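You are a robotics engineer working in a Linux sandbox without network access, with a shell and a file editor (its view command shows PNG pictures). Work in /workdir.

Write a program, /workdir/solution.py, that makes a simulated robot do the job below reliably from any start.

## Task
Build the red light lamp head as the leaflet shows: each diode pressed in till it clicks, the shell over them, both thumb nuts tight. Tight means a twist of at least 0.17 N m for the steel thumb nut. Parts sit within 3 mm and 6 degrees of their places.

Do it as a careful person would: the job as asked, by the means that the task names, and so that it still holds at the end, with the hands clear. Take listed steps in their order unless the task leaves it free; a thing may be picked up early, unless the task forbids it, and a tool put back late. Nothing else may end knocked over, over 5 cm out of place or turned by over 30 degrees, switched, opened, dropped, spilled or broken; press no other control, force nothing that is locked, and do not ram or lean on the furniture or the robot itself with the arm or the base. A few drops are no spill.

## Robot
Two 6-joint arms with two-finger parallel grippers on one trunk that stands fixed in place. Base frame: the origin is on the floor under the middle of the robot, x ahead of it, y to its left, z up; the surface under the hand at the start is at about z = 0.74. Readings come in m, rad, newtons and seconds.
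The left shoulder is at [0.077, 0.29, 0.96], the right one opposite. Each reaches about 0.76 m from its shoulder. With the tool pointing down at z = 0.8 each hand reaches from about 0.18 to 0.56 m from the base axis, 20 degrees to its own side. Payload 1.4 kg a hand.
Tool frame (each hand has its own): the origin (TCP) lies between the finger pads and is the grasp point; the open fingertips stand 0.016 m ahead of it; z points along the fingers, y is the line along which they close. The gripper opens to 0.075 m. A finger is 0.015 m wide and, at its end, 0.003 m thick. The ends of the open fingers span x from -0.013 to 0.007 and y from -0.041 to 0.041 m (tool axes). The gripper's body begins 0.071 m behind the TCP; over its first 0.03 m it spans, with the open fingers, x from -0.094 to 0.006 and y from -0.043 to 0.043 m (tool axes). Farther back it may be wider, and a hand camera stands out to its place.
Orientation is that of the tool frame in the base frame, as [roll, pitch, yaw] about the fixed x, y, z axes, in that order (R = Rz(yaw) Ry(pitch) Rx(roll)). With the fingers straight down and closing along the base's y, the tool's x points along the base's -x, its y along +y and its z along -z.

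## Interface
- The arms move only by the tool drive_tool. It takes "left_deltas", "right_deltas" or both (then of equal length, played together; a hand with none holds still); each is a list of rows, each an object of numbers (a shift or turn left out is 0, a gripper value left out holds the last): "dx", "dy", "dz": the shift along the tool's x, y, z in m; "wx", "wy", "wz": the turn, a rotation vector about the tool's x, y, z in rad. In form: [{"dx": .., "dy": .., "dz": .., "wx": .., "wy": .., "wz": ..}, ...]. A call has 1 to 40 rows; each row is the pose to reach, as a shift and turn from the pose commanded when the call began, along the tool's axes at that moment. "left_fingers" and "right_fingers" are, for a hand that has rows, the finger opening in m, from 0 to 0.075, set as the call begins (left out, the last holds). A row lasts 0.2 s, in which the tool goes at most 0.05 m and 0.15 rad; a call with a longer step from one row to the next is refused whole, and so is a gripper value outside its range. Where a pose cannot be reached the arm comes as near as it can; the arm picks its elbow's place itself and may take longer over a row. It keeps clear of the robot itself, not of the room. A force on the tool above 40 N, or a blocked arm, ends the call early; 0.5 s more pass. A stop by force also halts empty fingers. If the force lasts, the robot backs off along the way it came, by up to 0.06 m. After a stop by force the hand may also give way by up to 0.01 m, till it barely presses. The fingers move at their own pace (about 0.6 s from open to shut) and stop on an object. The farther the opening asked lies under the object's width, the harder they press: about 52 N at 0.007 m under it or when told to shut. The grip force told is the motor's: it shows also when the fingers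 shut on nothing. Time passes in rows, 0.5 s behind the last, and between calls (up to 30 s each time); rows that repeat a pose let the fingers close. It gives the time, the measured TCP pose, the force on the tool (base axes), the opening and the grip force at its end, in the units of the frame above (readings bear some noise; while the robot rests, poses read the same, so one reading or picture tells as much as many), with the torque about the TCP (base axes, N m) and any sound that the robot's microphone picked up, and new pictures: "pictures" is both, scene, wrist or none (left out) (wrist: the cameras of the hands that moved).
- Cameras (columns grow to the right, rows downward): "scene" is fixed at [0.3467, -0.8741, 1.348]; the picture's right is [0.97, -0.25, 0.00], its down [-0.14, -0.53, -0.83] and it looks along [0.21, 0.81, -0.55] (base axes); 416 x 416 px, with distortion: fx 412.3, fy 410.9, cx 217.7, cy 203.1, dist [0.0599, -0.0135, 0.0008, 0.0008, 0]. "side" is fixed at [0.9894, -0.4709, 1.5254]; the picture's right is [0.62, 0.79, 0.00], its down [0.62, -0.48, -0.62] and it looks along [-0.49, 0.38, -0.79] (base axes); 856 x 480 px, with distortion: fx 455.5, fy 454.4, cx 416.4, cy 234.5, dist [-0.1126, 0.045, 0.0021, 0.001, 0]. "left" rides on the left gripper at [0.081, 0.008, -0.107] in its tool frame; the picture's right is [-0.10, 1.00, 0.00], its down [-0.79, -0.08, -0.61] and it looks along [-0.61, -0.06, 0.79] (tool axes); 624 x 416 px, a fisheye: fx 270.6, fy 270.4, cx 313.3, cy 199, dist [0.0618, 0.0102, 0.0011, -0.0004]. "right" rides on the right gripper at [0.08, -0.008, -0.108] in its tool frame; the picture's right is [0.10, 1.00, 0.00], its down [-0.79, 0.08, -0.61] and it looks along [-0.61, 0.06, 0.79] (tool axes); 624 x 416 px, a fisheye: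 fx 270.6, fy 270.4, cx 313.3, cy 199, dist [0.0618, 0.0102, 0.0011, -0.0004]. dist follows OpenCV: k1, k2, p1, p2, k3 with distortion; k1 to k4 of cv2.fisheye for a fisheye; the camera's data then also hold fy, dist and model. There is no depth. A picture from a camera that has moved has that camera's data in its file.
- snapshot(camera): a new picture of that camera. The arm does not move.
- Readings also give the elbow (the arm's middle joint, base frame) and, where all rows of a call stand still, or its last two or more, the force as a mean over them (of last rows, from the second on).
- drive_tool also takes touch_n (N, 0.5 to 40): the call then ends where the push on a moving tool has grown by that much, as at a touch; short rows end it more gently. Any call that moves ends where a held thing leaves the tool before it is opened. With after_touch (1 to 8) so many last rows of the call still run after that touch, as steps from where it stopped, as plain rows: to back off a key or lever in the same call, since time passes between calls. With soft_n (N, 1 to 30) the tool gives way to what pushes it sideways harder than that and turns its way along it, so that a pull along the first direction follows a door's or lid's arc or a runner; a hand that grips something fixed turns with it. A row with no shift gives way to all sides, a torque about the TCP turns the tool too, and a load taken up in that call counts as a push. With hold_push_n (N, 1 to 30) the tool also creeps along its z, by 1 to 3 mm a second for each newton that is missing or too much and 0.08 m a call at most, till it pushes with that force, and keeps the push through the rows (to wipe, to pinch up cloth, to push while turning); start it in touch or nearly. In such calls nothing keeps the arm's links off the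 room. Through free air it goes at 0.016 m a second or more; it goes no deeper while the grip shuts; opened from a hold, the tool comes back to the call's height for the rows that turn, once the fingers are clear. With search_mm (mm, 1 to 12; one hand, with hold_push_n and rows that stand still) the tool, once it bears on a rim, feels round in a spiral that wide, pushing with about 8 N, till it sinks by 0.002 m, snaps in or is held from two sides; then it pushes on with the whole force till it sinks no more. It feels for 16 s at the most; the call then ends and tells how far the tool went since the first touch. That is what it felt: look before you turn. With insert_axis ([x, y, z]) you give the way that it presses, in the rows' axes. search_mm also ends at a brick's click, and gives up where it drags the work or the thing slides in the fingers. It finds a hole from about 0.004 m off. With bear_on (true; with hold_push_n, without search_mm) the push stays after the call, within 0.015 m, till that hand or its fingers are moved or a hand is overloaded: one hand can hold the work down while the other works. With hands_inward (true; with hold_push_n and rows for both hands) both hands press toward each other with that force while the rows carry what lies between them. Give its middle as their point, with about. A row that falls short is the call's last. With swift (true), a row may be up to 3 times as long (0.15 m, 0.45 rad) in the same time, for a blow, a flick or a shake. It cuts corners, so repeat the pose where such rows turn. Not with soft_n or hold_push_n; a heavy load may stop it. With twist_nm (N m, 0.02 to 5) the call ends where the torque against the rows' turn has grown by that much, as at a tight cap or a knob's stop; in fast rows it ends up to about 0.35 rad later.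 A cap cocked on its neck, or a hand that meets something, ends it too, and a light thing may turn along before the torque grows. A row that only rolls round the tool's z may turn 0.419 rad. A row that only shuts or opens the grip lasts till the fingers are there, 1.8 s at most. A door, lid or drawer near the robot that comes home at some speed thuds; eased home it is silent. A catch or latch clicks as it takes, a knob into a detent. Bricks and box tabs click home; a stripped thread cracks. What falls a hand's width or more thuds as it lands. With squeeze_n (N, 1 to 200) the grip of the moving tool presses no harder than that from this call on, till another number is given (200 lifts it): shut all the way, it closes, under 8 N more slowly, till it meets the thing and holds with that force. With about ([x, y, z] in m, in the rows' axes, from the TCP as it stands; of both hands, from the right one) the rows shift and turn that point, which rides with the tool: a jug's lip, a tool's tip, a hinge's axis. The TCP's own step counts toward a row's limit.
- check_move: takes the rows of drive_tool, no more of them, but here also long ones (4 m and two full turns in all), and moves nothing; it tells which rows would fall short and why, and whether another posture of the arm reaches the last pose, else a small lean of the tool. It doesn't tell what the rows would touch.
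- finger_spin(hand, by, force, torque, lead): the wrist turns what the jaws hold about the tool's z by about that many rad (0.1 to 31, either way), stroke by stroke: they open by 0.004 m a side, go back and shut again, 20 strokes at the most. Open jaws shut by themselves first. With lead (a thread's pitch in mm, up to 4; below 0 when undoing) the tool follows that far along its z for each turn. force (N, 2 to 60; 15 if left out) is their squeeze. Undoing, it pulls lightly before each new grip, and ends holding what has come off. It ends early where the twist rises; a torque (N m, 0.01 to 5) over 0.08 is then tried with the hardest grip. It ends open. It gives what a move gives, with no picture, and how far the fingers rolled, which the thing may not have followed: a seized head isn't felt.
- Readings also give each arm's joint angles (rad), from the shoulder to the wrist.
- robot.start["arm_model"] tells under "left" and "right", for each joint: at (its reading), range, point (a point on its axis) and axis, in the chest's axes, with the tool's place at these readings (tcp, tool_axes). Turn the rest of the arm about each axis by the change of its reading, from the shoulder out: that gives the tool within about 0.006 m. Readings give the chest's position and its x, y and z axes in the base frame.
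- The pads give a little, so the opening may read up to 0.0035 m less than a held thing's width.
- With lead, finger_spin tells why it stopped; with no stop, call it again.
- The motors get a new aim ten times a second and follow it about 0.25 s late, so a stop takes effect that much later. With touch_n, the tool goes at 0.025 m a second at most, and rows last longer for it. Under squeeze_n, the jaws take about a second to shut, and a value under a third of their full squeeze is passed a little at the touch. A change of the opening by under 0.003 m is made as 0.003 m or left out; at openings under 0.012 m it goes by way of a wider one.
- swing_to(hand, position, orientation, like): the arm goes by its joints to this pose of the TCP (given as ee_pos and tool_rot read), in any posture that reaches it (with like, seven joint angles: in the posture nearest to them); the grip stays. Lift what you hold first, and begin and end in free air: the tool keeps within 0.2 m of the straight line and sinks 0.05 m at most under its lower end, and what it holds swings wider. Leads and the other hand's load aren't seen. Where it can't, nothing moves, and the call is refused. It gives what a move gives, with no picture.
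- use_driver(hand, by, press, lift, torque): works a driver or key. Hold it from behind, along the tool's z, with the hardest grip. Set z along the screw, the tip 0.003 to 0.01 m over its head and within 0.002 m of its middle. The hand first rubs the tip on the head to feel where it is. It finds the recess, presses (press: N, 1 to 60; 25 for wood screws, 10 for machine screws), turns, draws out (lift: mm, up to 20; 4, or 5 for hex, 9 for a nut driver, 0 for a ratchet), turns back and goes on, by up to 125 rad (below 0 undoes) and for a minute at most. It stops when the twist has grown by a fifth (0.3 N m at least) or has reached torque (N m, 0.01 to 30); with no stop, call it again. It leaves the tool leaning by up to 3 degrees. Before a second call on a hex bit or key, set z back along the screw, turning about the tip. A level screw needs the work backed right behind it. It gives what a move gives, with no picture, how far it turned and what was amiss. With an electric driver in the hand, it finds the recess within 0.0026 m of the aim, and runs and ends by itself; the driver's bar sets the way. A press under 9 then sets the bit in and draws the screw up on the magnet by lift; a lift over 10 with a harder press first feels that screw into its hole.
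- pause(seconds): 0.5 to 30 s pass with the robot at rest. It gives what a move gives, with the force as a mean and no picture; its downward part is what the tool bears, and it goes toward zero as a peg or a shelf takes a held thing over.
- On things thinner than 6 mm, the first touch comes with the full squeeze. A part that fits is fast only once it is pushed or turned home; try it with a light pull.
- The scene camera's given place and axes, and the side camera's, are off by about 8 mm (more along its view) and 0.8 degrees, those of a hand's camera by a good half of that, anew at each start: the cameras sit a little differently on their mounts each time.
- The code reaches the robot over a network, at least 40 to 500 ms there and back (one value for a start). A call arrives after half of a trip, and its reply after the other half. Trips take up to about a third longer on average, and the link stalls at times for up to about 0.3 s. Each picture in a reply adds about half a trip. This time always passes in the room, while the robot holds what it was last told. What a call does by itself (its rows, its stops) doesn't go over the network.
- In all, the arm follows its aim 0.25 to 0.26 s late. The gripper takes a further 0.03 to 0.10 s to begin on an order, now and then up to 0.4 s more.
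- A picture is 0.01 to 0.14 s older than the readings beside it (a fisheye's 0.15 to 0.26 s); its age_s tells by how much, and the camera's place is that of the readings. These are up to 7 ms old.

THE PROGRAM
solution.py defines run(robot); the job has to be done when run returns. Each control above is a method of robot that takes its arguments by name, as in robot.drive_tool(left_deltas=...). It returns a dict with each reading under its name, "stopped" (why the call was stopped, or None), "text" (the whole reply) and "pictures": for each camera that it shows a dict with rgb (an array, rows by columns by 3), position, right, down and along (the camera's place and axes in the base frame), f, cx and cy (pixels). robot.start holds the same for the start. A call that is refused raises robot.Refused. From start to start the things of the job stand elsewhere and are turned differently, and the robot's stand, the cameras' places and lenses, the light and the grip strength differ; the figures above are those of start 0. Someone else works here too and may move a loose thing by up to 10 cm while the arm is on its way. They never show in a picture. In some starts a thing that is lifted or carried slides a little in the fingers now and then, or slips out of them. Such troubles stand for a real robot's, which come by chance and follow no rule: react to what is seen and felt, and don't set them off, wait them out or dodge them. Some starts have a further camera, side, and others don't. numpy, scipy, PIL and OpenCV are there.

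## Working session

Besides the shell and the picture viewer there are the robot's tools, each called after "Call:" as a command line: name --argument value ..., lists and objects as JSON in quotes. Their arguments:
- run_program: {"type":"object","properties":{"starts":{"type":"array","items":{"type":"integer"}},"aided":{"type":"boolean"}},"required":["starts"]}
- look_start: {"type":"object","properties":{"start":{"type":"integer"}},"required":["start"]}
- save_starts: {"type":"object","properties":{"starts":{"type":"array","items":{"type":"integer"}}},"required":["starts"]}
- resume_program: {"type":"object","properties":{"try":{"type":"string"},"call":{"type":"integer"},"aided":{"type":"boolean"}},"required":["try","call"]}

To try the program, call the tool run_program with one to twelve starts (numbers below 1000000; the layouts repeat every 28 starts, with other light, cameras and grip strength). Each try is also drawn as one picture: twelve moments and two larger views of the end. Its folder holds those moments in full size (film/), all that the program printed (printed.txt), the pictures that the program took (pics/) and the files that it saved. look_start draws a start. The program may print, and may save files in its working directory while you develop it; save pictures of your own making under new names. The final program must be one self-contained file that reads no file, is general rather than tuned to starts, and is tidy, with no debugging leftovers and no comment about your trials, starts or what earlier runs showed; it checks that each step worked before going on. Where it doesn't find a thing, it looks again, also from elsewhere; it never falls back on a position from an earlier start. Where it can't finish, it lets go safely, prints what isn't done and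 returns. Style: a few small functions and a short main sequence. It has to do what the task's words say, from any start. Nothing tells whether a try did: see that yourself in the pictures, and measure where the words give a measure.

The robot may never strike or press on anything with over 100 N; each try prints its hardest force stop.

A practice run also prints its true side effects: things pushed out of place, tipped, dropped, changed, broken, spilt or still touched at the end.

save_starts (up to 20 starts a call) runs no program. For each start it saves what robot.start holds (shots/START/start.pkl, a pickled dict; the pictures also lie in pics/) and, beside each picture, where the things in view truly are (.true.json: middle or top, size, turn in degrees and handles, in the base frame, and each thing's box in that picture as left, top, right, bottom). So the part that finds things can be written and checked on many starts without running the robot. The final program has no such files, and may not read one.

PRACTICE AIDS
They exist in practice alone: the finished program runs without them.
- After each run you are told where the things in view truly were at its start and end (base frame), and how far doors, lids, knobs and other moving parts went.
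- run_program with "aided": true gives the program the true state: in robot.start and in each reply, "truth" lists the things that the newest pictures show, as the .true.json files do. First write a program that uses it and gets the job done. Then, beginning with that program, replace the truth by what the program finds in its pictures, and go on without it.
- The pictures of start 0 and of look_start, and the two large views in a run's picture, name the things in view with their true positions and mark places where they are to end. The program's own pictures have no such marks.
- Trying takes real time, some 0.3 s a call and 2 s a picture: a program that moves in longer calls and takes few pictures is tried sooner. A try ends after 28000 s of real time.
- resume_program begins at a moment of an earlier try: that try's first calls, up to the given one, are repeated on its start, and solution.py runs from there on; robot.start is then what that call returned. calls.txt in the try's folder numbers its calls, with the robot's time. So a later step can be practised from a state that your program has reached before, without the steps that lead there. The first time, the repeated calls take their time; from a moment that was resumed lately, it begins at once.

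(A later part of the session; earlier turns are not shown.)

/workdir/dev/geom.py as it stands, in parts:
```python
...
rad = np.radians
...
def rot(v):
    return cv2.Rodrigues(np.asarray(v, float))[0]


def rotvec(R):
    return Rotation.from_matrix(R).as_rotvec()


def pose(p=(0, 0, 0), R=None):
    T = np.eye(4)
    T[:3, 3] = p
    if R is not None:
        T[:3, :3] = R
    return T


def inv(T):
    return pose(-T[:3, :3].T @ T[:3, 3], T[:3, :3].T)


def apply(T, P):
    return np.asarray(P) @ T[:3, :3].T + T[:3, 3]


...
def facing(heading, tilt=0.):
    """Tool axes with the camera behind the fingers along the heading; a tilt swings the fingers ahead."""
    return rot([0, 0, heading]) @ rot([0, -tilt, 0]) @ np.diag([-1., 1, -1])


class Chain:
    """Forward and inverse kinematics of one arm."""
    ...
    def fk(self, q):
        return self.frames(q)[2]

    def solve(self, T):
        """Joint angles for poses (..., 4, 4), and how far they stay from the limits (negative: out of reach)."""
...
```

```bash
cd /workdir/dev && cat > xbase.py <<'E'
import pickle, time
np.set_printoptions(precision=4, suppress=True, linewidth=160)
LOG = []

def keep(tag, r):
    d = dict(r); d['tag'] = tag
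    LOG.append(d)
    return r

def dump():
    pickle.dump(LOG, open('log.pkl', 'wb'))

class Hand:
    def __init__(self, robot, side):
        self.robot, self.side, self.chain = robot, side, Chain(robot.start, side)
        self.note(robot.start)
        self.cmd = self.read.copy()

    def note(self, r):
        s = self.side
        self.r = r
        self.read = pose(r[s + '_ee_pos'], Rotation.from_euler('xyz', r[s + '_tool_rot']).as_matrix())
        self.q = np.delete(r[s + '_joint angles'], 2)
        self.opening = r[s + '_opening']
        self.force = np.array(r[s + '_ft_force'])
        return r

    def drive(self, poses, fingers=None, tag='', **opts):
        rows = []
        for T in poses:
            D = inv(self.cmd) @ T
            rows.append(dict(zip(('dx', 'dy', 'dz', 'wx', 'wy', 'wz'), map(float, np.r_[D[:3, 3], rotvec(D[:3, :3])]))))
        opts[self.side + '_deltas'] = rows
        if fingers is not None:
            opts[self.side + '_fingers'] = fingers
        r = self.note(self.robot.drive_tool(**opts))
        self.cmd = poses[-1].copy()
        r['cmd'] = self.cmd; r['side'] = self.side
        keep(tag, r)
        if r['stopped']:
            print('STOPPED', r['stopped'])
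            self.cmd = self.read.copy()
        return r

    def goto(self, T, fingers=None, hold=1, line=False, step=0.03, **opts):
        q1, room = self.chain.solve(T)
        if room < 0: print('unreachable', room, q1)
        q0, _ = self.chain.solve(self.cmd)
        D = inv(self.cmd) @ T
        for n in range(1, 39):
            if line:
                path = [self.cmd @ pose(D[:3, 3] * k / n, rot(rotvec(D[:3, :3]) * k / n)) for k in range(n + 1)]
            else:
                path = [self.chain.fk(q0 + (q1 - q0) * k / n) for k in range(n + 1)]
            if all(np.linalg.norm((inv(a) @ b)[:3, 3]) < step and np.linalg.norm(rotvec((inv(a) @ b)[:3, :3])) < 0.12 for a, b in zip(path, path[1:])):
                break
        r = self.drive(path[1:-1] + [T] * (1 + hold), fingers, **opts)
        E = inv(T) @ self.read
        print(self.side, opts.get('tag', ''), 't', r['clock'], 'err mm', (self.read[:3, 3] - T[:3, 3]) * 1e3, 'deg', np.degrees(rotvec(E[:3, :3])).round(1), 'dq', np.degrees(self.q - q1).round(1), 'F', self.force, 'open', self.opening)
        return r
E
cat > x1.py <<'E'
def run(robot):
    L, R = Hand(robot, 'left'), Hand(robot, 'right')
    keep('start', robot.start)
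    t0 = time.time()
    L.goto(pose([0.25, 0.35, 0.95], facing(0)))
    r = R.goto(pose([0.48, -0.15, 0.95], facing(0, rad(45))), pictures='wrist', tag='leaf')
    print(r['text']); print(r.keys()); print(r.get('truth'))
    R.goto(pose([0.55, -0.2, 0.98], facing(0, rad(60))), pictures='wrist', tag='leaf')
    R.goto(pose([0.62, -0.2, 0.90], facing(0, rad(35))), pictures='wrist', tag='leaf')
    for p, h, t in [((0.477, -0.133, 0.86), 15, 0), ((0.477, -0.133, 0.815), 15, 0), ((0.477, -0.133, 0.815), 100, 0), ((0.477, -0.133, 0.815), 100, -30),
                    ((0.477, -0.133, 0.815), 100, 30), ((0.477, -0.133, 0.815), -75, 0), ((0.477, -0.133, 0.815), 15, 30), ((0.485, -0.262, 0.80), 0, 0), ((0.485, -0.262, 0.80), 0, 30), ((0.55, -0.342, 0.80), 0, 25), ((0.55, -0.342, 0.80), 45, 25)]:
        R.goto(pose(p, facing(rad(h), rad(t))), pictures='wrist', tag='sink')
    R.goto(pose([0.25, -0.35, 0.95], facing(0)))
    for p, h, t in [((0.46, 0.14, 0.86), 0, 0), ((0.46, 0.14, 0.785), -15, 0), ((0.416, 0.026, 0.785), -69, 0), ((0.416, 0.026, 0.785), -69, 30), ((0.539, 0.0, 0.80), -30, 30), ((0.60, 0.05, 0.81), -25, 38)]:
        L.goto(pose(p, facing(rad(h), rad(t))), pictures='wrist', tag='diode')
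    L.goto(pose([0.35, 0.06, 0.9], facing(rad(-90), 0)), fingers=0.016)
    R.goto(pose([0.35, -0.12, 0.93], facing(rad(90), rad(30))), pictures='both', tag='finger')
    L.goto(pose([0.35, 0.06, 0.9], facing(rad(0), 0)), fingers=0.016, pictures='wrist', tag='finger')
    keep('finger', robot.snapshot(camera='right'))
    L.goto(pose([0.35, 0.06, 0.9], facing(rad(0), 0)), fingers=0.0, hold=4, pictures='wrist', tag='finger')
    print('real', time.time() - t0)
    dump()
E
cat > mk.sh <<'E'
#!/bin/bash
cd /workdir/dev; cat "$@" | grep -v '^from \(geom\|vision\|motion\|xbase\|models\|plan\) import' > ../solution.py; python3 -m py_compile ../solution.py && echo built
E
chmod +x mk.sh; ./mk.sh geom.py xbase.py x1.py
```

```text
built
```

Call:
run_program --starts '[0]' --aided true

```text
start 0: the program ran to its end; ended at 71 s after 27 calls; force stops 0; side effects: none; picture: runs/004_start0/film.png
truly, at the start (base frame, m): lamp heat sink middle [0.477, -0.133, 0.767], turned 15.0 degrees; lamp shell middle [0.55, -0.342, 0.751], turned 0.0 degrees; red diode middle [0.416, 0.026, 0.748], turned -159.0 degrees; black diode middle [0.539, -0.003, 0.756], turned 38.0 degrees; black diode middle [0.451, 0.103, 0.752], turned -85.0 degrees; red diode middle [0.46, 0.14, 0.748], turned 74.0 degrees; red diode middle [0.571, 0.13, 0.748], turned -66.0 degrees; black diode middle [0.468, -0.004, 0.756], turned -147.0 degrees; black diode middle [0.614, 0.027, 0.759], turned -90.0 degrees; red diode middle [0.614, 0.073, 0.759], turned -90.0 degrees; steel thumb nut middle [0.587, -0.412, 0.751], turned 17.0 degrees; steel thumb nut middle [0.485, -0.262, 0.747], turned -152.0 degrees; diode tray middle [0.545, 0.05, 0.746], turned -90.0 degrees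; shell tray middle [0.55, -0.37, 0.746], turned -90.0 degrees
truly, at the end (base frame, m): lamp heat sink middle [0.477, -0.133, 0.767], turned 15.0 degrees; lamp shell middle [0.55, -0.342, 0.751], turned 0.0 degrees; red diode middle [0.416, 0.026, 0.748], turned -159.0 degrees; black diode middle [0.539, -0.003, 0.756], turned 38.0 degrees; black diode middle [0.451, 0.103, 0.752], turned -85.0 degrees; red diode middle [0.523, 0.215, 0.748], turned 70.0 degrees; red diode middle [0.571, 0.13, 0.748], turned -66.0 degrees; black diode middle [0.468, -0.004, 0.756], turned -147.0 degrees; black diode middle [0.614, 0.027, 0.759], turned -90.0 degrees; red diode middle [0.614, 0.073, 0.759], turned -90.0 degrees; steel thumb nut middle [0.587, -0.412, 0.751], turned 17.0 degrees; steel thumb nut middle [0.485, -0.262, 0.747], turned -152.0 degrees; diode tray middle [0.545, 0.05, 0.746], turned -90.0 degrees; shell tray middle [0.55, -0.37, 0.746], turned -90.0 degrees
  0.2  0.2] dq [ 0.   0.2 -0.1  0.3  0.1  0.2] F [ 0.8  0.5 -0.1] open 0.075
right sink t 18.5 err mm [ 0.5 -0.3  0.4] deg [-0.2 -0.3 -0.1] dq [-0.2  0.  -0.2  0.1 -0.3 -0.3] F [ 0.  -1.3  0.3] open 0.075
right sink t 21.6 err mm [ 0.   1.9 -1.8] deg [-0.2  0.2  0.4] dq [ 0.3  0.5 -0.6  0.2  0.1  0.6] F [ 1.6  0.2 -1. ] open 0.075
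right sink t 27.8 err mm [-0.8  0.7  0.3] deg [-0.2  0.3 -0.4] dq [ 0.  -0.3  0.5 -0.3 -0.3 -0.4] F [-0.2 -0.5 -0.5] open 0.075
right sink t 31.6 err mm [-1.  0. -2.] deg [-0.1  0.5  0.2] dq [ 0.   0.3 -0.1  0.4 -0.1  0.3] F [ 0.3 -0.1 -1.1] open 0.075
right sink t 33.7 err mm [0.2 0.8 0. ] deg [ 0.2 -0.1 -0.1] dq [ 0.2 -0.   0.  -0.1  0.2  0.1] F [-0.8  0.1  0.4] open 0.075
right sink t 35.7 err mm [-0.6  1.1 -1.3] deg [-0.3  0.3 -0.2] dq [ 0.1  0.2 -0.1  0.2 -0.3 -0. ] F [ 1.7 -0.8 -0.3] open 0.075
right sink t 37.5 err mm [ 0.  -0.1 -0.5] deg [ 0.2 -0.1  0.1] dq [ 0.  -0.1  0.3 -0.3  0.2  0.2] F [-2.2 -0.9 -0.4] open 0.075
right sink t 40.0 err mm [0.4 0.3 0.2] deg [0.2 0.1 0.2] dq [ 0.1  0.  -0.  -0.   0.2  0.3] F [0.1 0.9 1.1] open 0.075
right  t 43.4 err mm [1.  0.9 0.1] deg [ 0.  -0.2 -0.3] dq [ 0.4 -0.1 -0.1 -0.1  0.  -0. ] F [ 0.9 -0.9  0.4] open 0.075
left diode t 46.9 err mm [ 0.9 -2.  -0.2] deg [ 0.4 -0.4  0.3] dq [ 0.1 -0.2  0.3 -0.6 -0.3 -0.2] F [ 1.8 -1.1  0.2] open 0.075
left diode t 48.6 err mm [ 0.7 -0.6  0. ] deg [ 0.1 -0.  -0.2] dq [ 0.   0.2 -0.5  0.2 -0.1  0.1] F [-1.3  0.1  0.2] open 0.075
left diode t 51.2 err mm [ 0.2 -0.4 -2.1] deg [ 0.  -0.  -0.1] dq [-0.   0.2  0.1 -0.3  0.   0. ] F [ 0.8 -1.  -0.3] open 0.075
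left diode t 53.2 err mm [ 0.   1.6 -0.3] deg [-0.2  0.3 -0.3] dq [-0.1 -0.1  0.   0.3  0.2  0.2] F [ 0.8 -0.5 -0.7] open 0.075
left diode t 55.5 err mm [ 0.9 -0.7  1.6] deg [ 0.1 -0.3  0.1] dq [ 0.1 -0.2  0.1 -0.2  0.1 -0. ] F [-1.4  0.7 -0.5] open 0.075
left diode t 57.1 err mm [0.  3.5 1.8] deg [-0.1  0.2 -0.3] dq [-0.3 -0.4  0.2  0.4 -0.1 -0. ] F [-2.9  0.6  0.5] open 0.075
left  t 60.3 err mm [-0.9 -0.7  0.7] deg [ 0.1 -0.  -0.2] dq [ 0.1  0.  -0.3  0.3 -0.1  0.3] F [1.1 0.1 0.1] open 0.0163
right finger t 64.0 err mm [-1.4 -1.2 -3.1] deg [-0.3  0.2  0.1] dq [-0.   0.1  0.6 -0.2  0.  -0.1] F [ 0.1 -0.5 -0.4] open 0.075
left finger t 68.0 err mm [-0.3 -1.2  0.1] deg [ 0.2 -0.1  0.4] dq [ 0.2 -0.   0.  -0.1 -0.1 -0.3] F [ 0.6  0.7 -0.3] open 0.0163
left finger t 70.4 err mm [-0.4 -1.3  0.1] deg [0.2 0.  0.1] dq [ 0.1 -0.1  0.  -0.1 -0.1 -0. ] F [ 0.8 -0.3  0.4] open 0.0
real 58.54677438735962
```

```bash
cd /workdir/runs/004_start0; ls . pics film | head -90 | tr '\n' ' '; head -c 1800 printed.txt; cat calls.txt | head -5 | cut -c1-300
```

```text
.: calls.txt film film.png log.pkl pics printed.txt solution.py  film: 00_0s.png 01_5s.png 02_11s.png 03_22s.png 04_28s.png 05_34s.png 06_40s.png 07_47s.png 08_53s.png 09_64s.png 10_70s.png 11_71s.png  pics: 000_left.json 000_left.png 000_right.json 000_right.png 000_scene.json 000_scene.png 000_side.json 000_side.png 002_right.json 002_right.png 004_right.json 004_right.png 005_right.json 005_right.png 006_right.json 006_right.png 008_right.json 008_right.png 009_right.json 009_right.png 011_right.json 011_right.png 012_right.json 012_right.png 014_right.json 014_right.png 016_right.json 016_right.png 017_right.json 017_right.png 019_right.json 019_right.png 020_right.json 020_right.png 021_right.json 021_right.png 024_left.json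 024_left.png 026_left.json 026_left.png 027_left.json 027_left.png 028_left.json 028_left.png 030_left.json 030_left.png 031_left.json 031_left.png 034_right.json 034_right.png 034_scene.json 034_scene.png 035_left.json 035_left.png 036_right.json 036_right.png 037_left.json 037_left.png left  t 2.9 err mm [-0.3 -0.2  0.5] deg [-0.2  0.2 -0. ] dq [ 0.2  0.  -0.1  0.3  0.3  0.2] F [0.9 0.2 0.3] open 0.075
right leaf t 5.2 err mm [-2.4  2.4  0.5] deg [-0.   0.3  0.1] dq [ 0.5 -0.2 -0.2  0.7  0.2  0.6] F [1.2 1.3 0.4] open 0.075
clock: 5.2
left_ee_pos: [0.2496, 0.3497, 0.9504]
left_tool_rot: [3.138, -0.004, -3.141]
left_ft_force: [1.2, 0.0, -0.7]
left_moment: [0.02, 0.01, 0.0]
left_opening: 0.075
left_grip_force: 0.0
left_joint angles: [-0.206, -0.117, 0.0, 2.054, 1.208, 1.576, -0.206]
left_elbow: [0.049, 0.298, 1.2221]
right_ee_pos: [0.4776, -0.1476, 0.9505]
right_tool_rot: [3.14, 0.78, 3.14]
right_ft_force: [1.2, 1.3, 0.4]
right_moment: [-0.04, 0.04, 0.01]
right_opening: 0.075
right_grip_force: 0.1
right_joint angles: [0.431, 0.197, 0.0, 1.871, 0.34, 1.868, 0.318]
right_elbow: [0.1249, -0.2702, 1.219]
right joints allow a turn about the tool's z of: [1.745, -2.443]
chest position: [-0.0001, 0.0001, 0.9601]
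chest axes: [[1.0, 0.0, 0.0], [0.0, 1.0, 0.0], [0.0, 0.0, 1.0]]
dict_keys(['stopped', 'text', 'clock', 'left_ee_pos', 'left_tool_rot', 'left_ft_force', 'left_moment', 'left_opening', 'left_grip_force', 'left_joint angles', 'left_elbow', 'right_ee_pos', 'right_tool_rot', 'right_ft_force', 'right_moment', 'right_opening', 'right_grip_force', 'right_joint angles', 'right_elbow', "right joints allow a turn about the tool's z of", 'chest position', 'chest axes', 'truth', 'pictures', 'cmd', 'side'])
[{'name': 'lamp heat sink', 'centre': [0.477, -0.133, 0.767], 'size': [0.19, 0.056, 0.054], 'yaw': 15.0, 'tilt': 0, 'foot_top_z': [0.74, 0.794]}, {'name': 'lamp shell', 'centre': [0.55, -0.342, 0.751], 'size': [0.19, 0.056, 0.014], 'yaw': 0.0, 'tilt': 0, 'foot_top_z': [0.744, 0.758]}, {'name': 'red diode', 'centre': [0.416, 0.026, 0.748], 'size': [0.016, 0.016, 01 2.9 s drive_tool
2 5.2 s drive_tool
3 7.0 s drive_tool
4 9.0 s drive_tool
5 11.3 s drive_tool
```

```bash
cd /workdir; cat > dev/mont.py <<'E'
import sys,cv2,numpy as np
# mont.py out cols scale crop(x0,y0,x1,y1|all) files...
out,cols,sc,crop=sys.argv[1],int(sys.argv[2]),float(sys.argv[3]),sys.argv[4]
ims=[]
for f in sys.argv[5:]:
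    im=cv2.imread(f)
    if crop!='all':
        x0,y0,x1,y1=map(int,crop.split(',')); im=im[y0:y1,x0:x1]
    im=cv2.resize(im,None,fx=sc,fy=sc,interpolation=cv2.INTER_CUBIC if sc>1 else cv2.INTER_AREA)
    cv2.putText(im,f.split('/')[-1][:-4],(3,14),0,0.45,(255,255,0),1)
    ims.append(im)
H=max(i.shape[0] for i in ims);W=max(i.shape[1] for i in ims)
ims=[cv2.copyMakeBorder(i,0,H-i.shape[0],0,W-i.shape[1],0) for i in ims]
while len(ims)%cols: ims.append(ims[0]*0)
cv2.imwrite(out,np.vstack([np.hstack(ims[i:i+cols]) for i in range(0,len(ims),cols)]))
E
P=runs/004_start0/pics; python3 dev/mont.py v/a.png 3 1 all $P/002_right.png $P/004_right.png $P/005_right.png $P/008_right.png $P/009_right.png $P/011_right.png $P/012_right.png $P/017_right.png $P/020_right.png;  python3 dev/mont.py v/b.png 3 1 all $P/026_left.png $P/027_left.png $P/028_left.png $P/030_left.png $P/031_left.png $P/034_right.png $P/035_left.png $P/036_right.png $P/037_left.png
```

```text
(no output)
```

View /workdir/v/a.png

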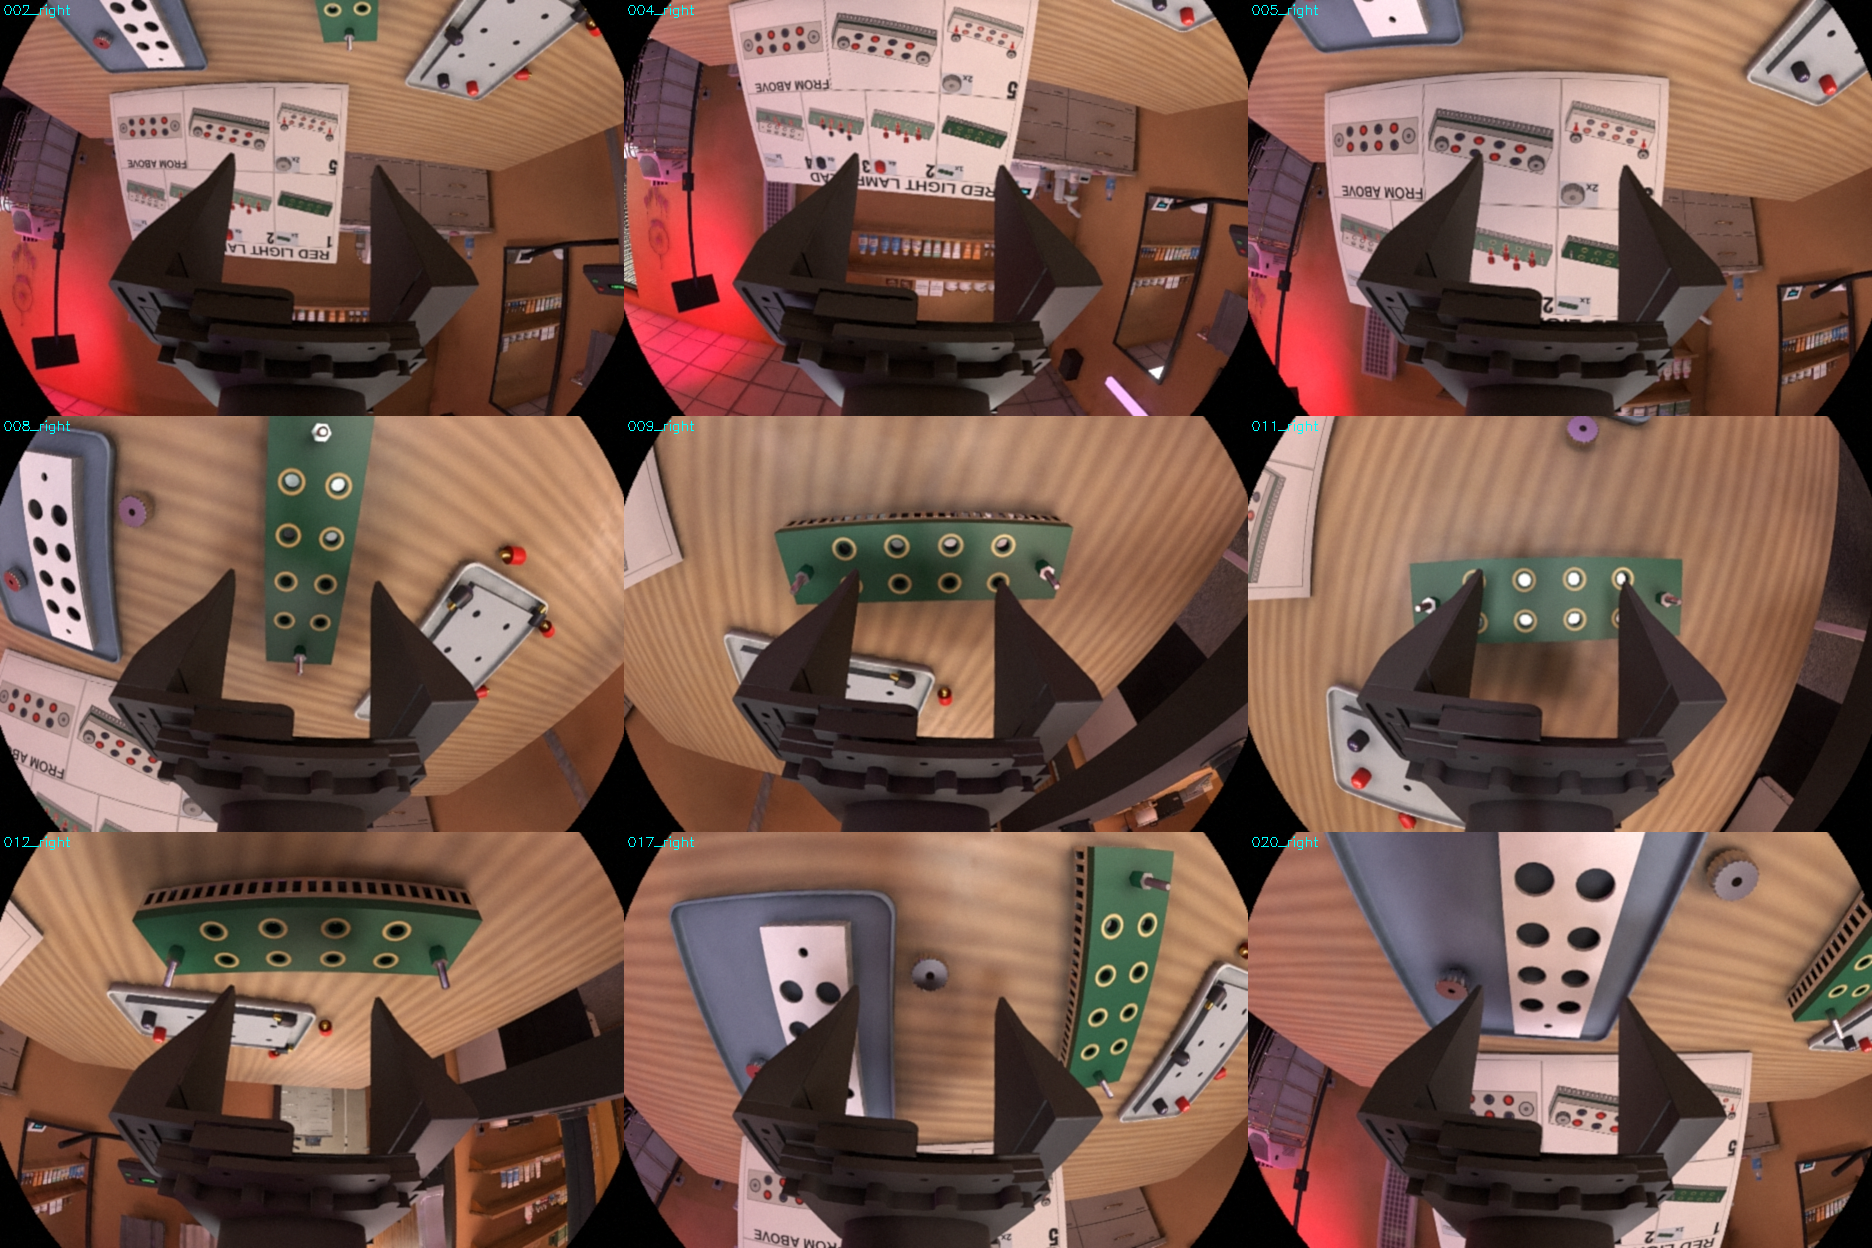

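View /workdir/v/b.png

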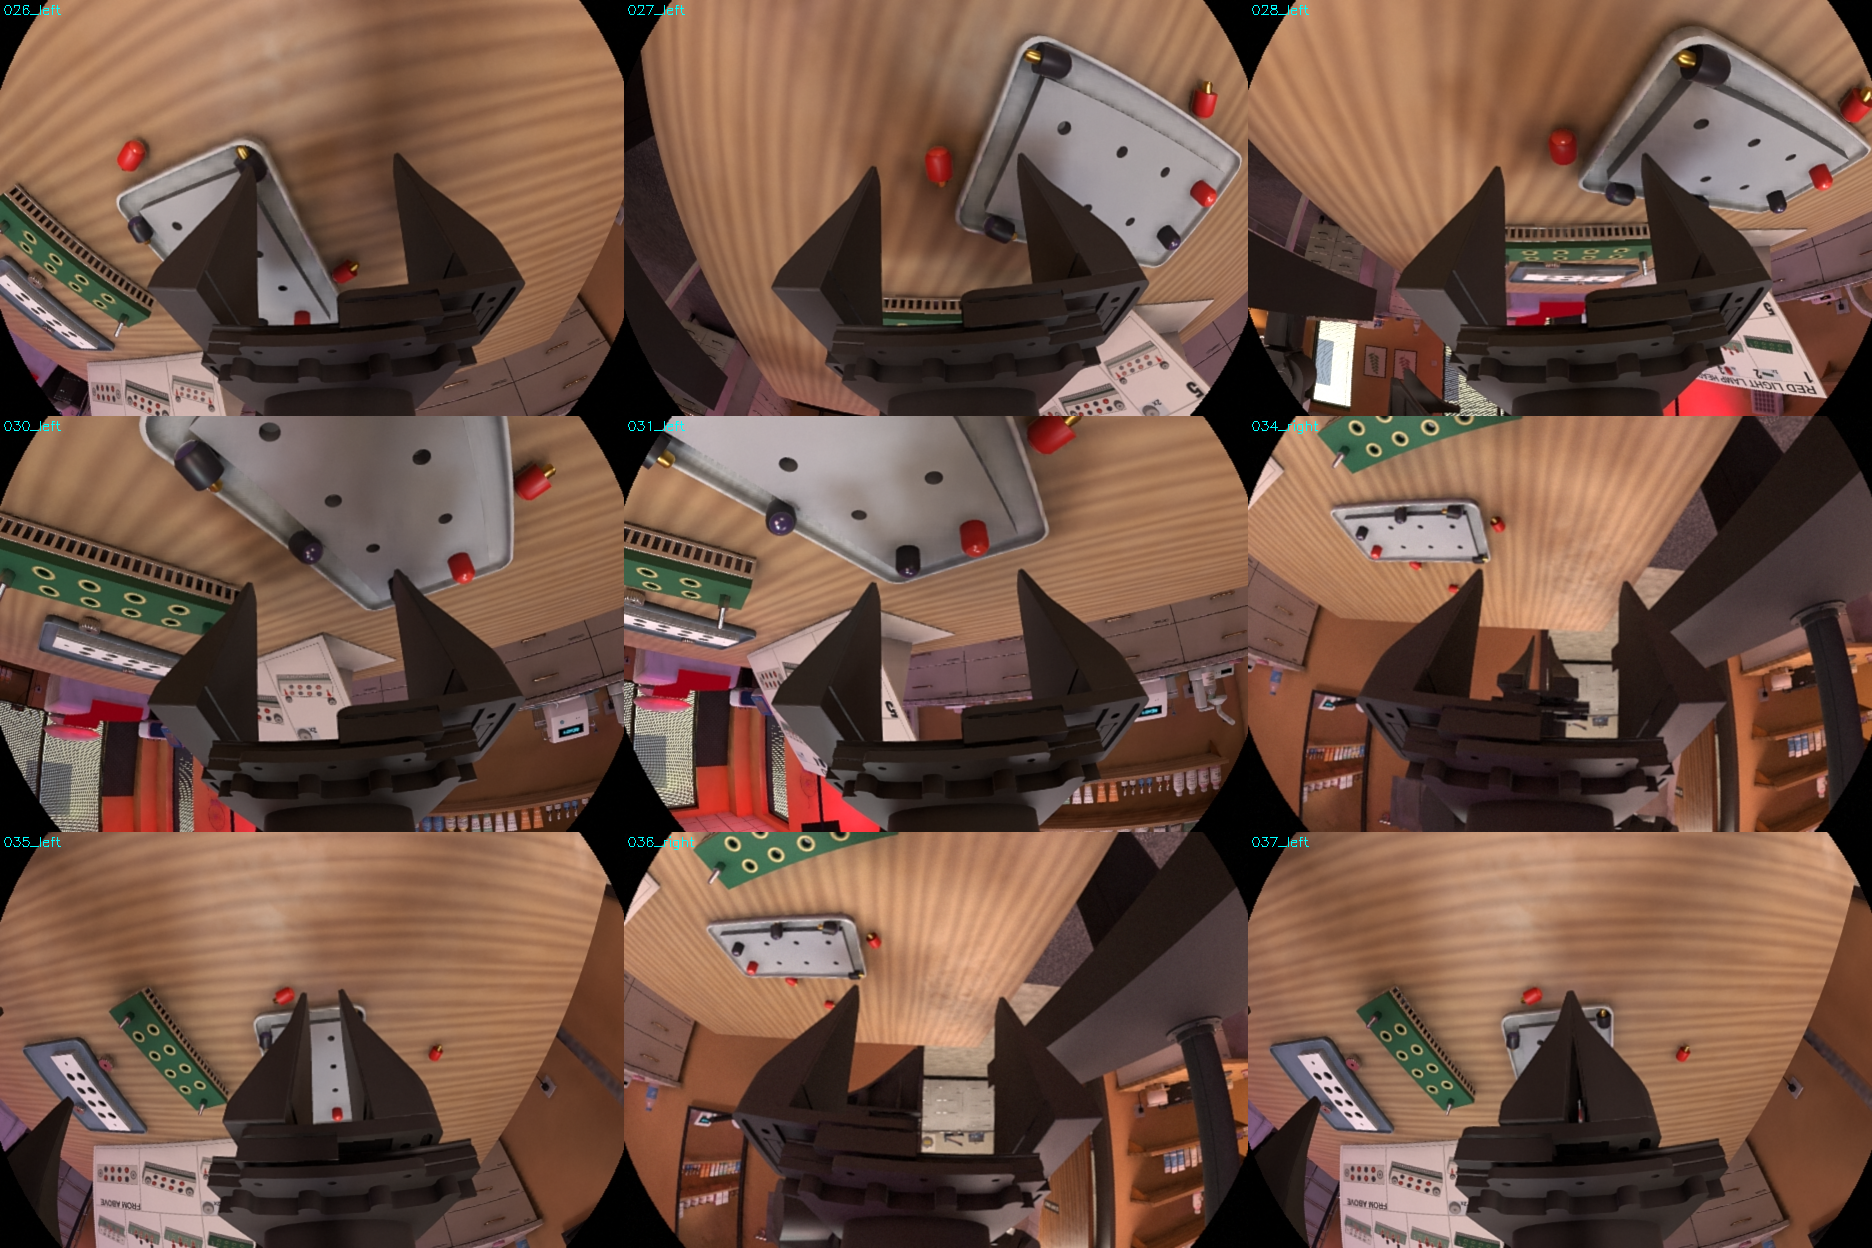

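```bash
cd /workdir/dev && cat > cam.py <<'E'
from geom import *


class View:
    """A picture with its lens and the camera's pose T (camera to base frame)."""

    def __init__(self, pic, T=None):
        self.rgb = np.asarray(pic['rgb'])
        self.f, self.c = np.array([pic['f'], pic['fy']]), np.array([pic['cx'], pic['cy']])
        self.dist, self.fisheye = np.asarray(pic['dist'], float), pic['model'] == 'fisheye'
        axes = np.array([pic['right'], pic['down'], pic['along']]).T
        self.T = pose(pic['position'], Rotation.from_matrix(axes).as_matrix()) if T is None else T

    def lens(self, P):
        """Pixels of points given in the camera's frame."""
        k = self.dist
        if self.fisheye:
            r = np.hypot(P[..., 0], P[..., 1]) + 1e-12
            t = np.arctan2(r, P[..., 2])
            s = t * t
            xy = P[..., :2] * (t * (1 + s * (k[0] + s * (k[1] + s * (k[2] + s * k[3])))) / r)[..., None]
        else:
            x, y = np.moveaxis(np.clip(P[..., :2] / np.maximum(P[..., 2:], 1e-3), -1.5, 1.5), -1, 0)
            s = x * x + y * y
            g = 1 + s * (k[0] + s * (k[1] + s * k[4]))
            xy = np.stack([x * g + 2 * k[2] * x * y + k[3] * (s + 2 * x * x), y * g + k[2] * (s + 2 * y * y) + 2 * k[3] * x * y], -1)
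        return xy * self.f + self.c

    def pixels(self, P):
        return self.lens(apply(inv(self.T), P))

    def local_rays(self, uv):
        xy = (np.asarray(uv, float) - self.c) / self.f
        k = self.dist
        rd = np.linalg.norm(xy, axis=-1, keepdims=True) + 1e-12
        r = rd.copy()
        for _ in range(8):
            s = r * r
            r = rd / (1 + s * (k[0] + s * (k[1] + (s * (k[2] + s * k[3]) if self.fisheye else 0))))
        t = r if self.fisheye else np.arctan(r)
        return np.concatenate([xy / rd * np.sin(t), np.cos(t)], -1)

    def rays(self, uv):
        return self.local_rays(uv) @ self.T[:3, :3].T

    def on_plane(self, uv, z):
        d = self.rays(uv)
        return self.T[:3, 3] + d * ((z - self.T[2, 3]) / d[..., 2:])

    def sample(self, uv, image=None):
        """Values of the picture at these pixels."""
        uv = np.asarray(uv, np.float32)
        image = self.rgb.astype(np.float32) if image is None else image
        flat = uv.reshape(-1, uv.shape[-2], 2)
        out = cv2.remap(image, flat[..., 0], flat[..., 1], cv2.INTER_LINEAR, borderMode=cv2.BORDER_CONSTANT)
        return out.reshape(uv.shape[:-1] + image.shape[2:])
E
cat > a1.py <<'E'
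import pickle
from cam import *
np.set_printoptions(precision=4, suppress=True, linewidth=160)
LOG=pickle.load(open('../runs/004_start0/log.pkl','rb'))
S=pose([0.477,-0.133,0.74],rot([0,0,rad(15)]))
ims=[]
for r in LOG:
    if r['tag']=='sink':
        v=View(r['pictures']['right'])
        T=pose(r['right_ee_pos'],Rotation.from_euler('xyz',r['right_tool_rot']).as_matrix())
        M=inv(T)@v.T
        print(M[:3,3],rotvec(M[:3,:3]))
        X,Y=np.meshgrid(np.arange(-0.13,0.13,0.0005),-np.arange(-0.06,0.06,0.0005))
        P=apply(S,np.stack([X,Y,X*0+0.024],-1))
        ims.append(v.sample(v.pixels(P)).astype(np.uint8)[...,::-1])
ims=ims[:9]
cv2.imwrite('../v/a.png',np.vstack([np.hstack(ims[i:i+3]) for i in (0,3,6)]))
E
python3 a1.py
```

```text
[ 0.0805 -0.0081 -0.1083] [-0.5338 -0.4833  1.4153]
[ 0.0803 -0.0078 -0.1084] [-0.5339 -0.4837  1.4156]
[ 0.0798 -0.0073 -0.1082] [-0.5344 -0.4833  1.4138]
[ 0.0798 -0.0073 -0.1081] [-0.5326 -0.4844  1.414 ]
[ 0.0796 -0.007  -0.1082] [-0.5354 -0.4837  1.4143]
[ 0.0797 -0.0088 -0.1084] [-0.5328 -0.4835  1.4144]
[ 0.0802 -0.0077 -0.1086] [-0.5333 -0.4836  1.4151]
[ 0.0805 -0.0085 -0.1085] [-0.5339 -0.482   1.4139]
[ 0.0802 -0.008  -0.1086] [-0.5334 -0.4842  1.4158]
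[ 0.0802 -0.0086 -0.1085] [-0.5347 -0.4824  1.4145]
[ 0.08   -0.0079 -0.1085] [-0.5337 -0.4827  1.4146]
```

View /workdir/v/a.png

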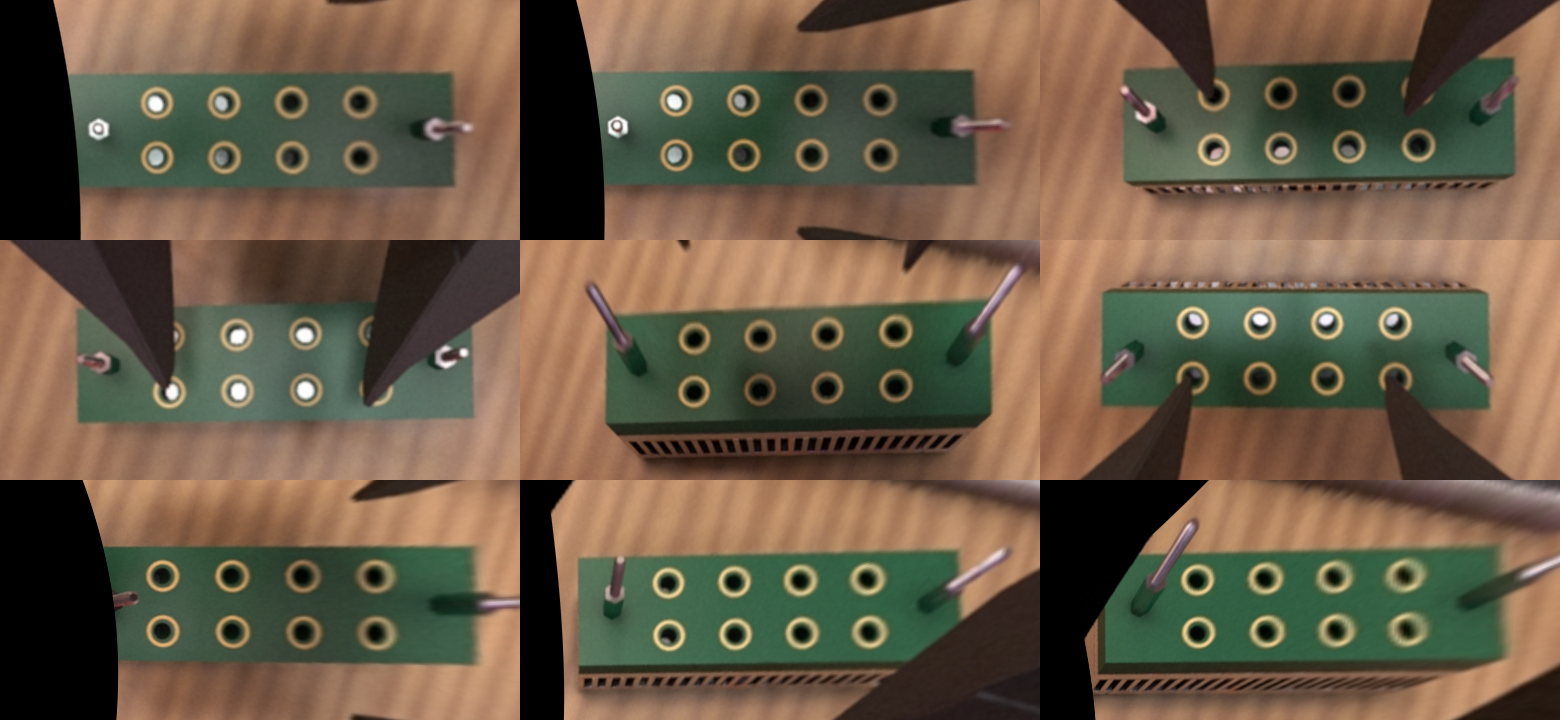

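```bash
cd /workdir/dev && cat > a2.py <<'E'
import pickle
from cam import *
np.set_printoptions(precision=4, suppress=True, linewidth=160)
LOG=pickle.load(open('../runs/004_start0/log.pkl','rb'))
S=pose([0.477,-0.133,0.74],rot([0,0,rad(15)]))
def rectify(v,S,z,hx=0.13,hy=0.06,res=0.0005):
    X,Y=np.meshgrid(np.arange(-hx,hx,res),np.arange(-hy,hy,res))
    return v.sample(v.pixels(apply(S,np.stack([X,Y,X*0+z],-1))))
def ringk(res=0.0005):
    x=np.arange(-22,23)*res; r=np.hypot(*np.meshgrid(x,x))
    k=np.exp(-((r-0.007)/0.001)**2); n=np.exp(-((r-0.0095)/0.0008)**2)+0.7*np.exp(-((r-0.005)/0.0006)**2)
    return (k/k.sum()-n/n.sum()).astype(np.float32)
obs=[]
for r in LOG:
    if r['tag']=='sink':
        v=View(r['pictures']['right'])
        im=rectify(v,S,0.024)
        g=np.log(im[...,0]+10)
        c=cv2.filter2D(g,-1,ringk())
        pts=[]
        cc=c.copy()
        for k in range(8):
            y,x=np.unravel_index(cc.argmax(),cc.shape); val=cc[y,x]; cv2.circle(cc,(int(x),int(y)),20,-1,-1)
            if val<0.42 or not(0<y<239 and 0<x<519): continue
            dx=0.5*(c[y,x-1]-c[y,x+1])/(c[y,x-1]-2*c[y,x]+c[y,x+1]); dy=0.5*(c[y-1,x]-c[y+1,x])/(c[y-1,x]-2*c[y,x]+c[y+1,x])
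            pts.append([(x+dx)*0.0005-0.13,(y+dy)*0.0005-0.06,0.024,val])
        pts=np.array(pts); print(len(pts),pts[:,3].round(2) if len(pts) else '')
        if len(pts)==8:
            p=pts[:,:3]; p=p[np.argsort(p[:,0])].reshape(4,2,3); p=np.array([a[np.argsort(a[:,1])] for a in p]).reshape(8,3)
            obs.append((v,v.pixels(apply(S,p)),r))
def model(ratio): return np.array([[(i-1.5)*0.034,(j-.5)*0.034*ratio,0.024] for i in range(4) for j in range(2)])
def res(x):
    return np.concatenate([(v.lens(apply(inv(v.T@pose(x[1+6*k:4+6*k],rot(x[4+6*k:7+6*k])))@S,model(x[0])))-uv).ravel() for k,(v,uv,r) in enumerate(obs)])
o=least_squares(res,np.r_[0.8,np.zeros(6*len(obs))]); print(o.x[0]*34,np.std(o.fun))
ims=[]
for k,(v,uv,r) in enumerate(obs):
    x=o.x[1+6*k:7+6*k]; T=v.T@pose(x[:3],rot(x[3:]))
    print('cam frame',x[:3]*1e3,np.degrees(x[3:]).round(2),'world',(T[:3,3]-v.T[:3,3])*1e3,np.degrees(rotvec(T[:3,:3]@v.T[:3,:3].T)).round(2), np.abs(o.fun[16*k:16*k+16]).max().round(2))
    v.T=T
    im=rectify(v,S,0.024,0.11,0.04,0.00025)[::-1].astype(np.uint8)[...,::-1].copy()
    cv2.rectangle(im,(440-380,160-112),(440+380,160+112),(255,255,0),1)
    for sx in(-1,1): cv2.circle(im,(440+sx*320,160),3,(0,255,255),1)
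    ims.append(im)
pickle.dump(obs,open('obs1.pkl','wb'))
cv2.imwrite('../v/a.png',np.vstack([np.hstack(ims[i:i+2]) for i in (0,2,4)]))
E
python3 a2.py
```

```text
7 [0.71 0.68 0.64 0.62 0.61 0.58 0.5 ]
7 [0.93 0.84 0.82 0.69 0.68 0.64 0.58]
7 [0.83 0.82 0.81 0.74 0.69 0.55 0.45]
5 [0.55 0.5  0.49 0.48 0.47]
8 [0.86 0.76 0.75 0.7  0.67 0.67 0.58 0.56]
8 [0.91 0.91 0.77 0.74 0.74 0.73 0.73 0.6 ]
7 [0.88 0.87 0.8  0.77 0.67 0.63 0.53]
8 [0.85 0.81 0.8  0.79 0.75 0.75 0.71 0.7 ]
8 [0.98 0.89 0.82 0.75 0.63 0.61 0.57 0.51]
6 [0.72 0.61 0.59 0.46 0.44 0.43]
0 
22.888459660372863 4.419421053571522
cam frame [ 3.7138 23.5675  8.5573] [8.68 0.64 1.28] world [-8.6107 15.2306 18.3394] [-8.75 -0.82 -0.26] 1.82
cam frame [-0.7675 52.8448 22.1099] [16.91  0.98  0.7 ] world [ 19.1063 -52.0065  14.5699] [16.22  4.94  0.1 ] 2.59
cam frame [ 26.3158 -13.3519  -4.8243] [-5.29 -6.16  0.46] world [-16.0971  24.8026  -4.4479] [-4.02 -5.74 -4.12] 1.71
cam frame [61.0852 18.66   25.2164] [  3.4  -15.43  -1.31] world [24.8392 63.8437  4.7383] [ -7.38   2.13 -13.87] 18.97Traceback (most recent call last):
  File "/workdir/dev/a2.py", line 45, in <module>
    cv2.imwrite('../v/a.png',np.vstack([np.hstack(ims[i:i+2]) for i in (0,2,4)]))
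                                        ~~~~~~~~~^^^^^^^^^^^^
    return _nx.concatenate(arrs, 1, dtype=dtype, casting=casting)
           ~~~~~~~~~~~~~~~^^^^^^^^^^^^^^^^^^^^^^^^^^^^^^^^^^^^^^^
ValueError: need at least one array to concatenate
```

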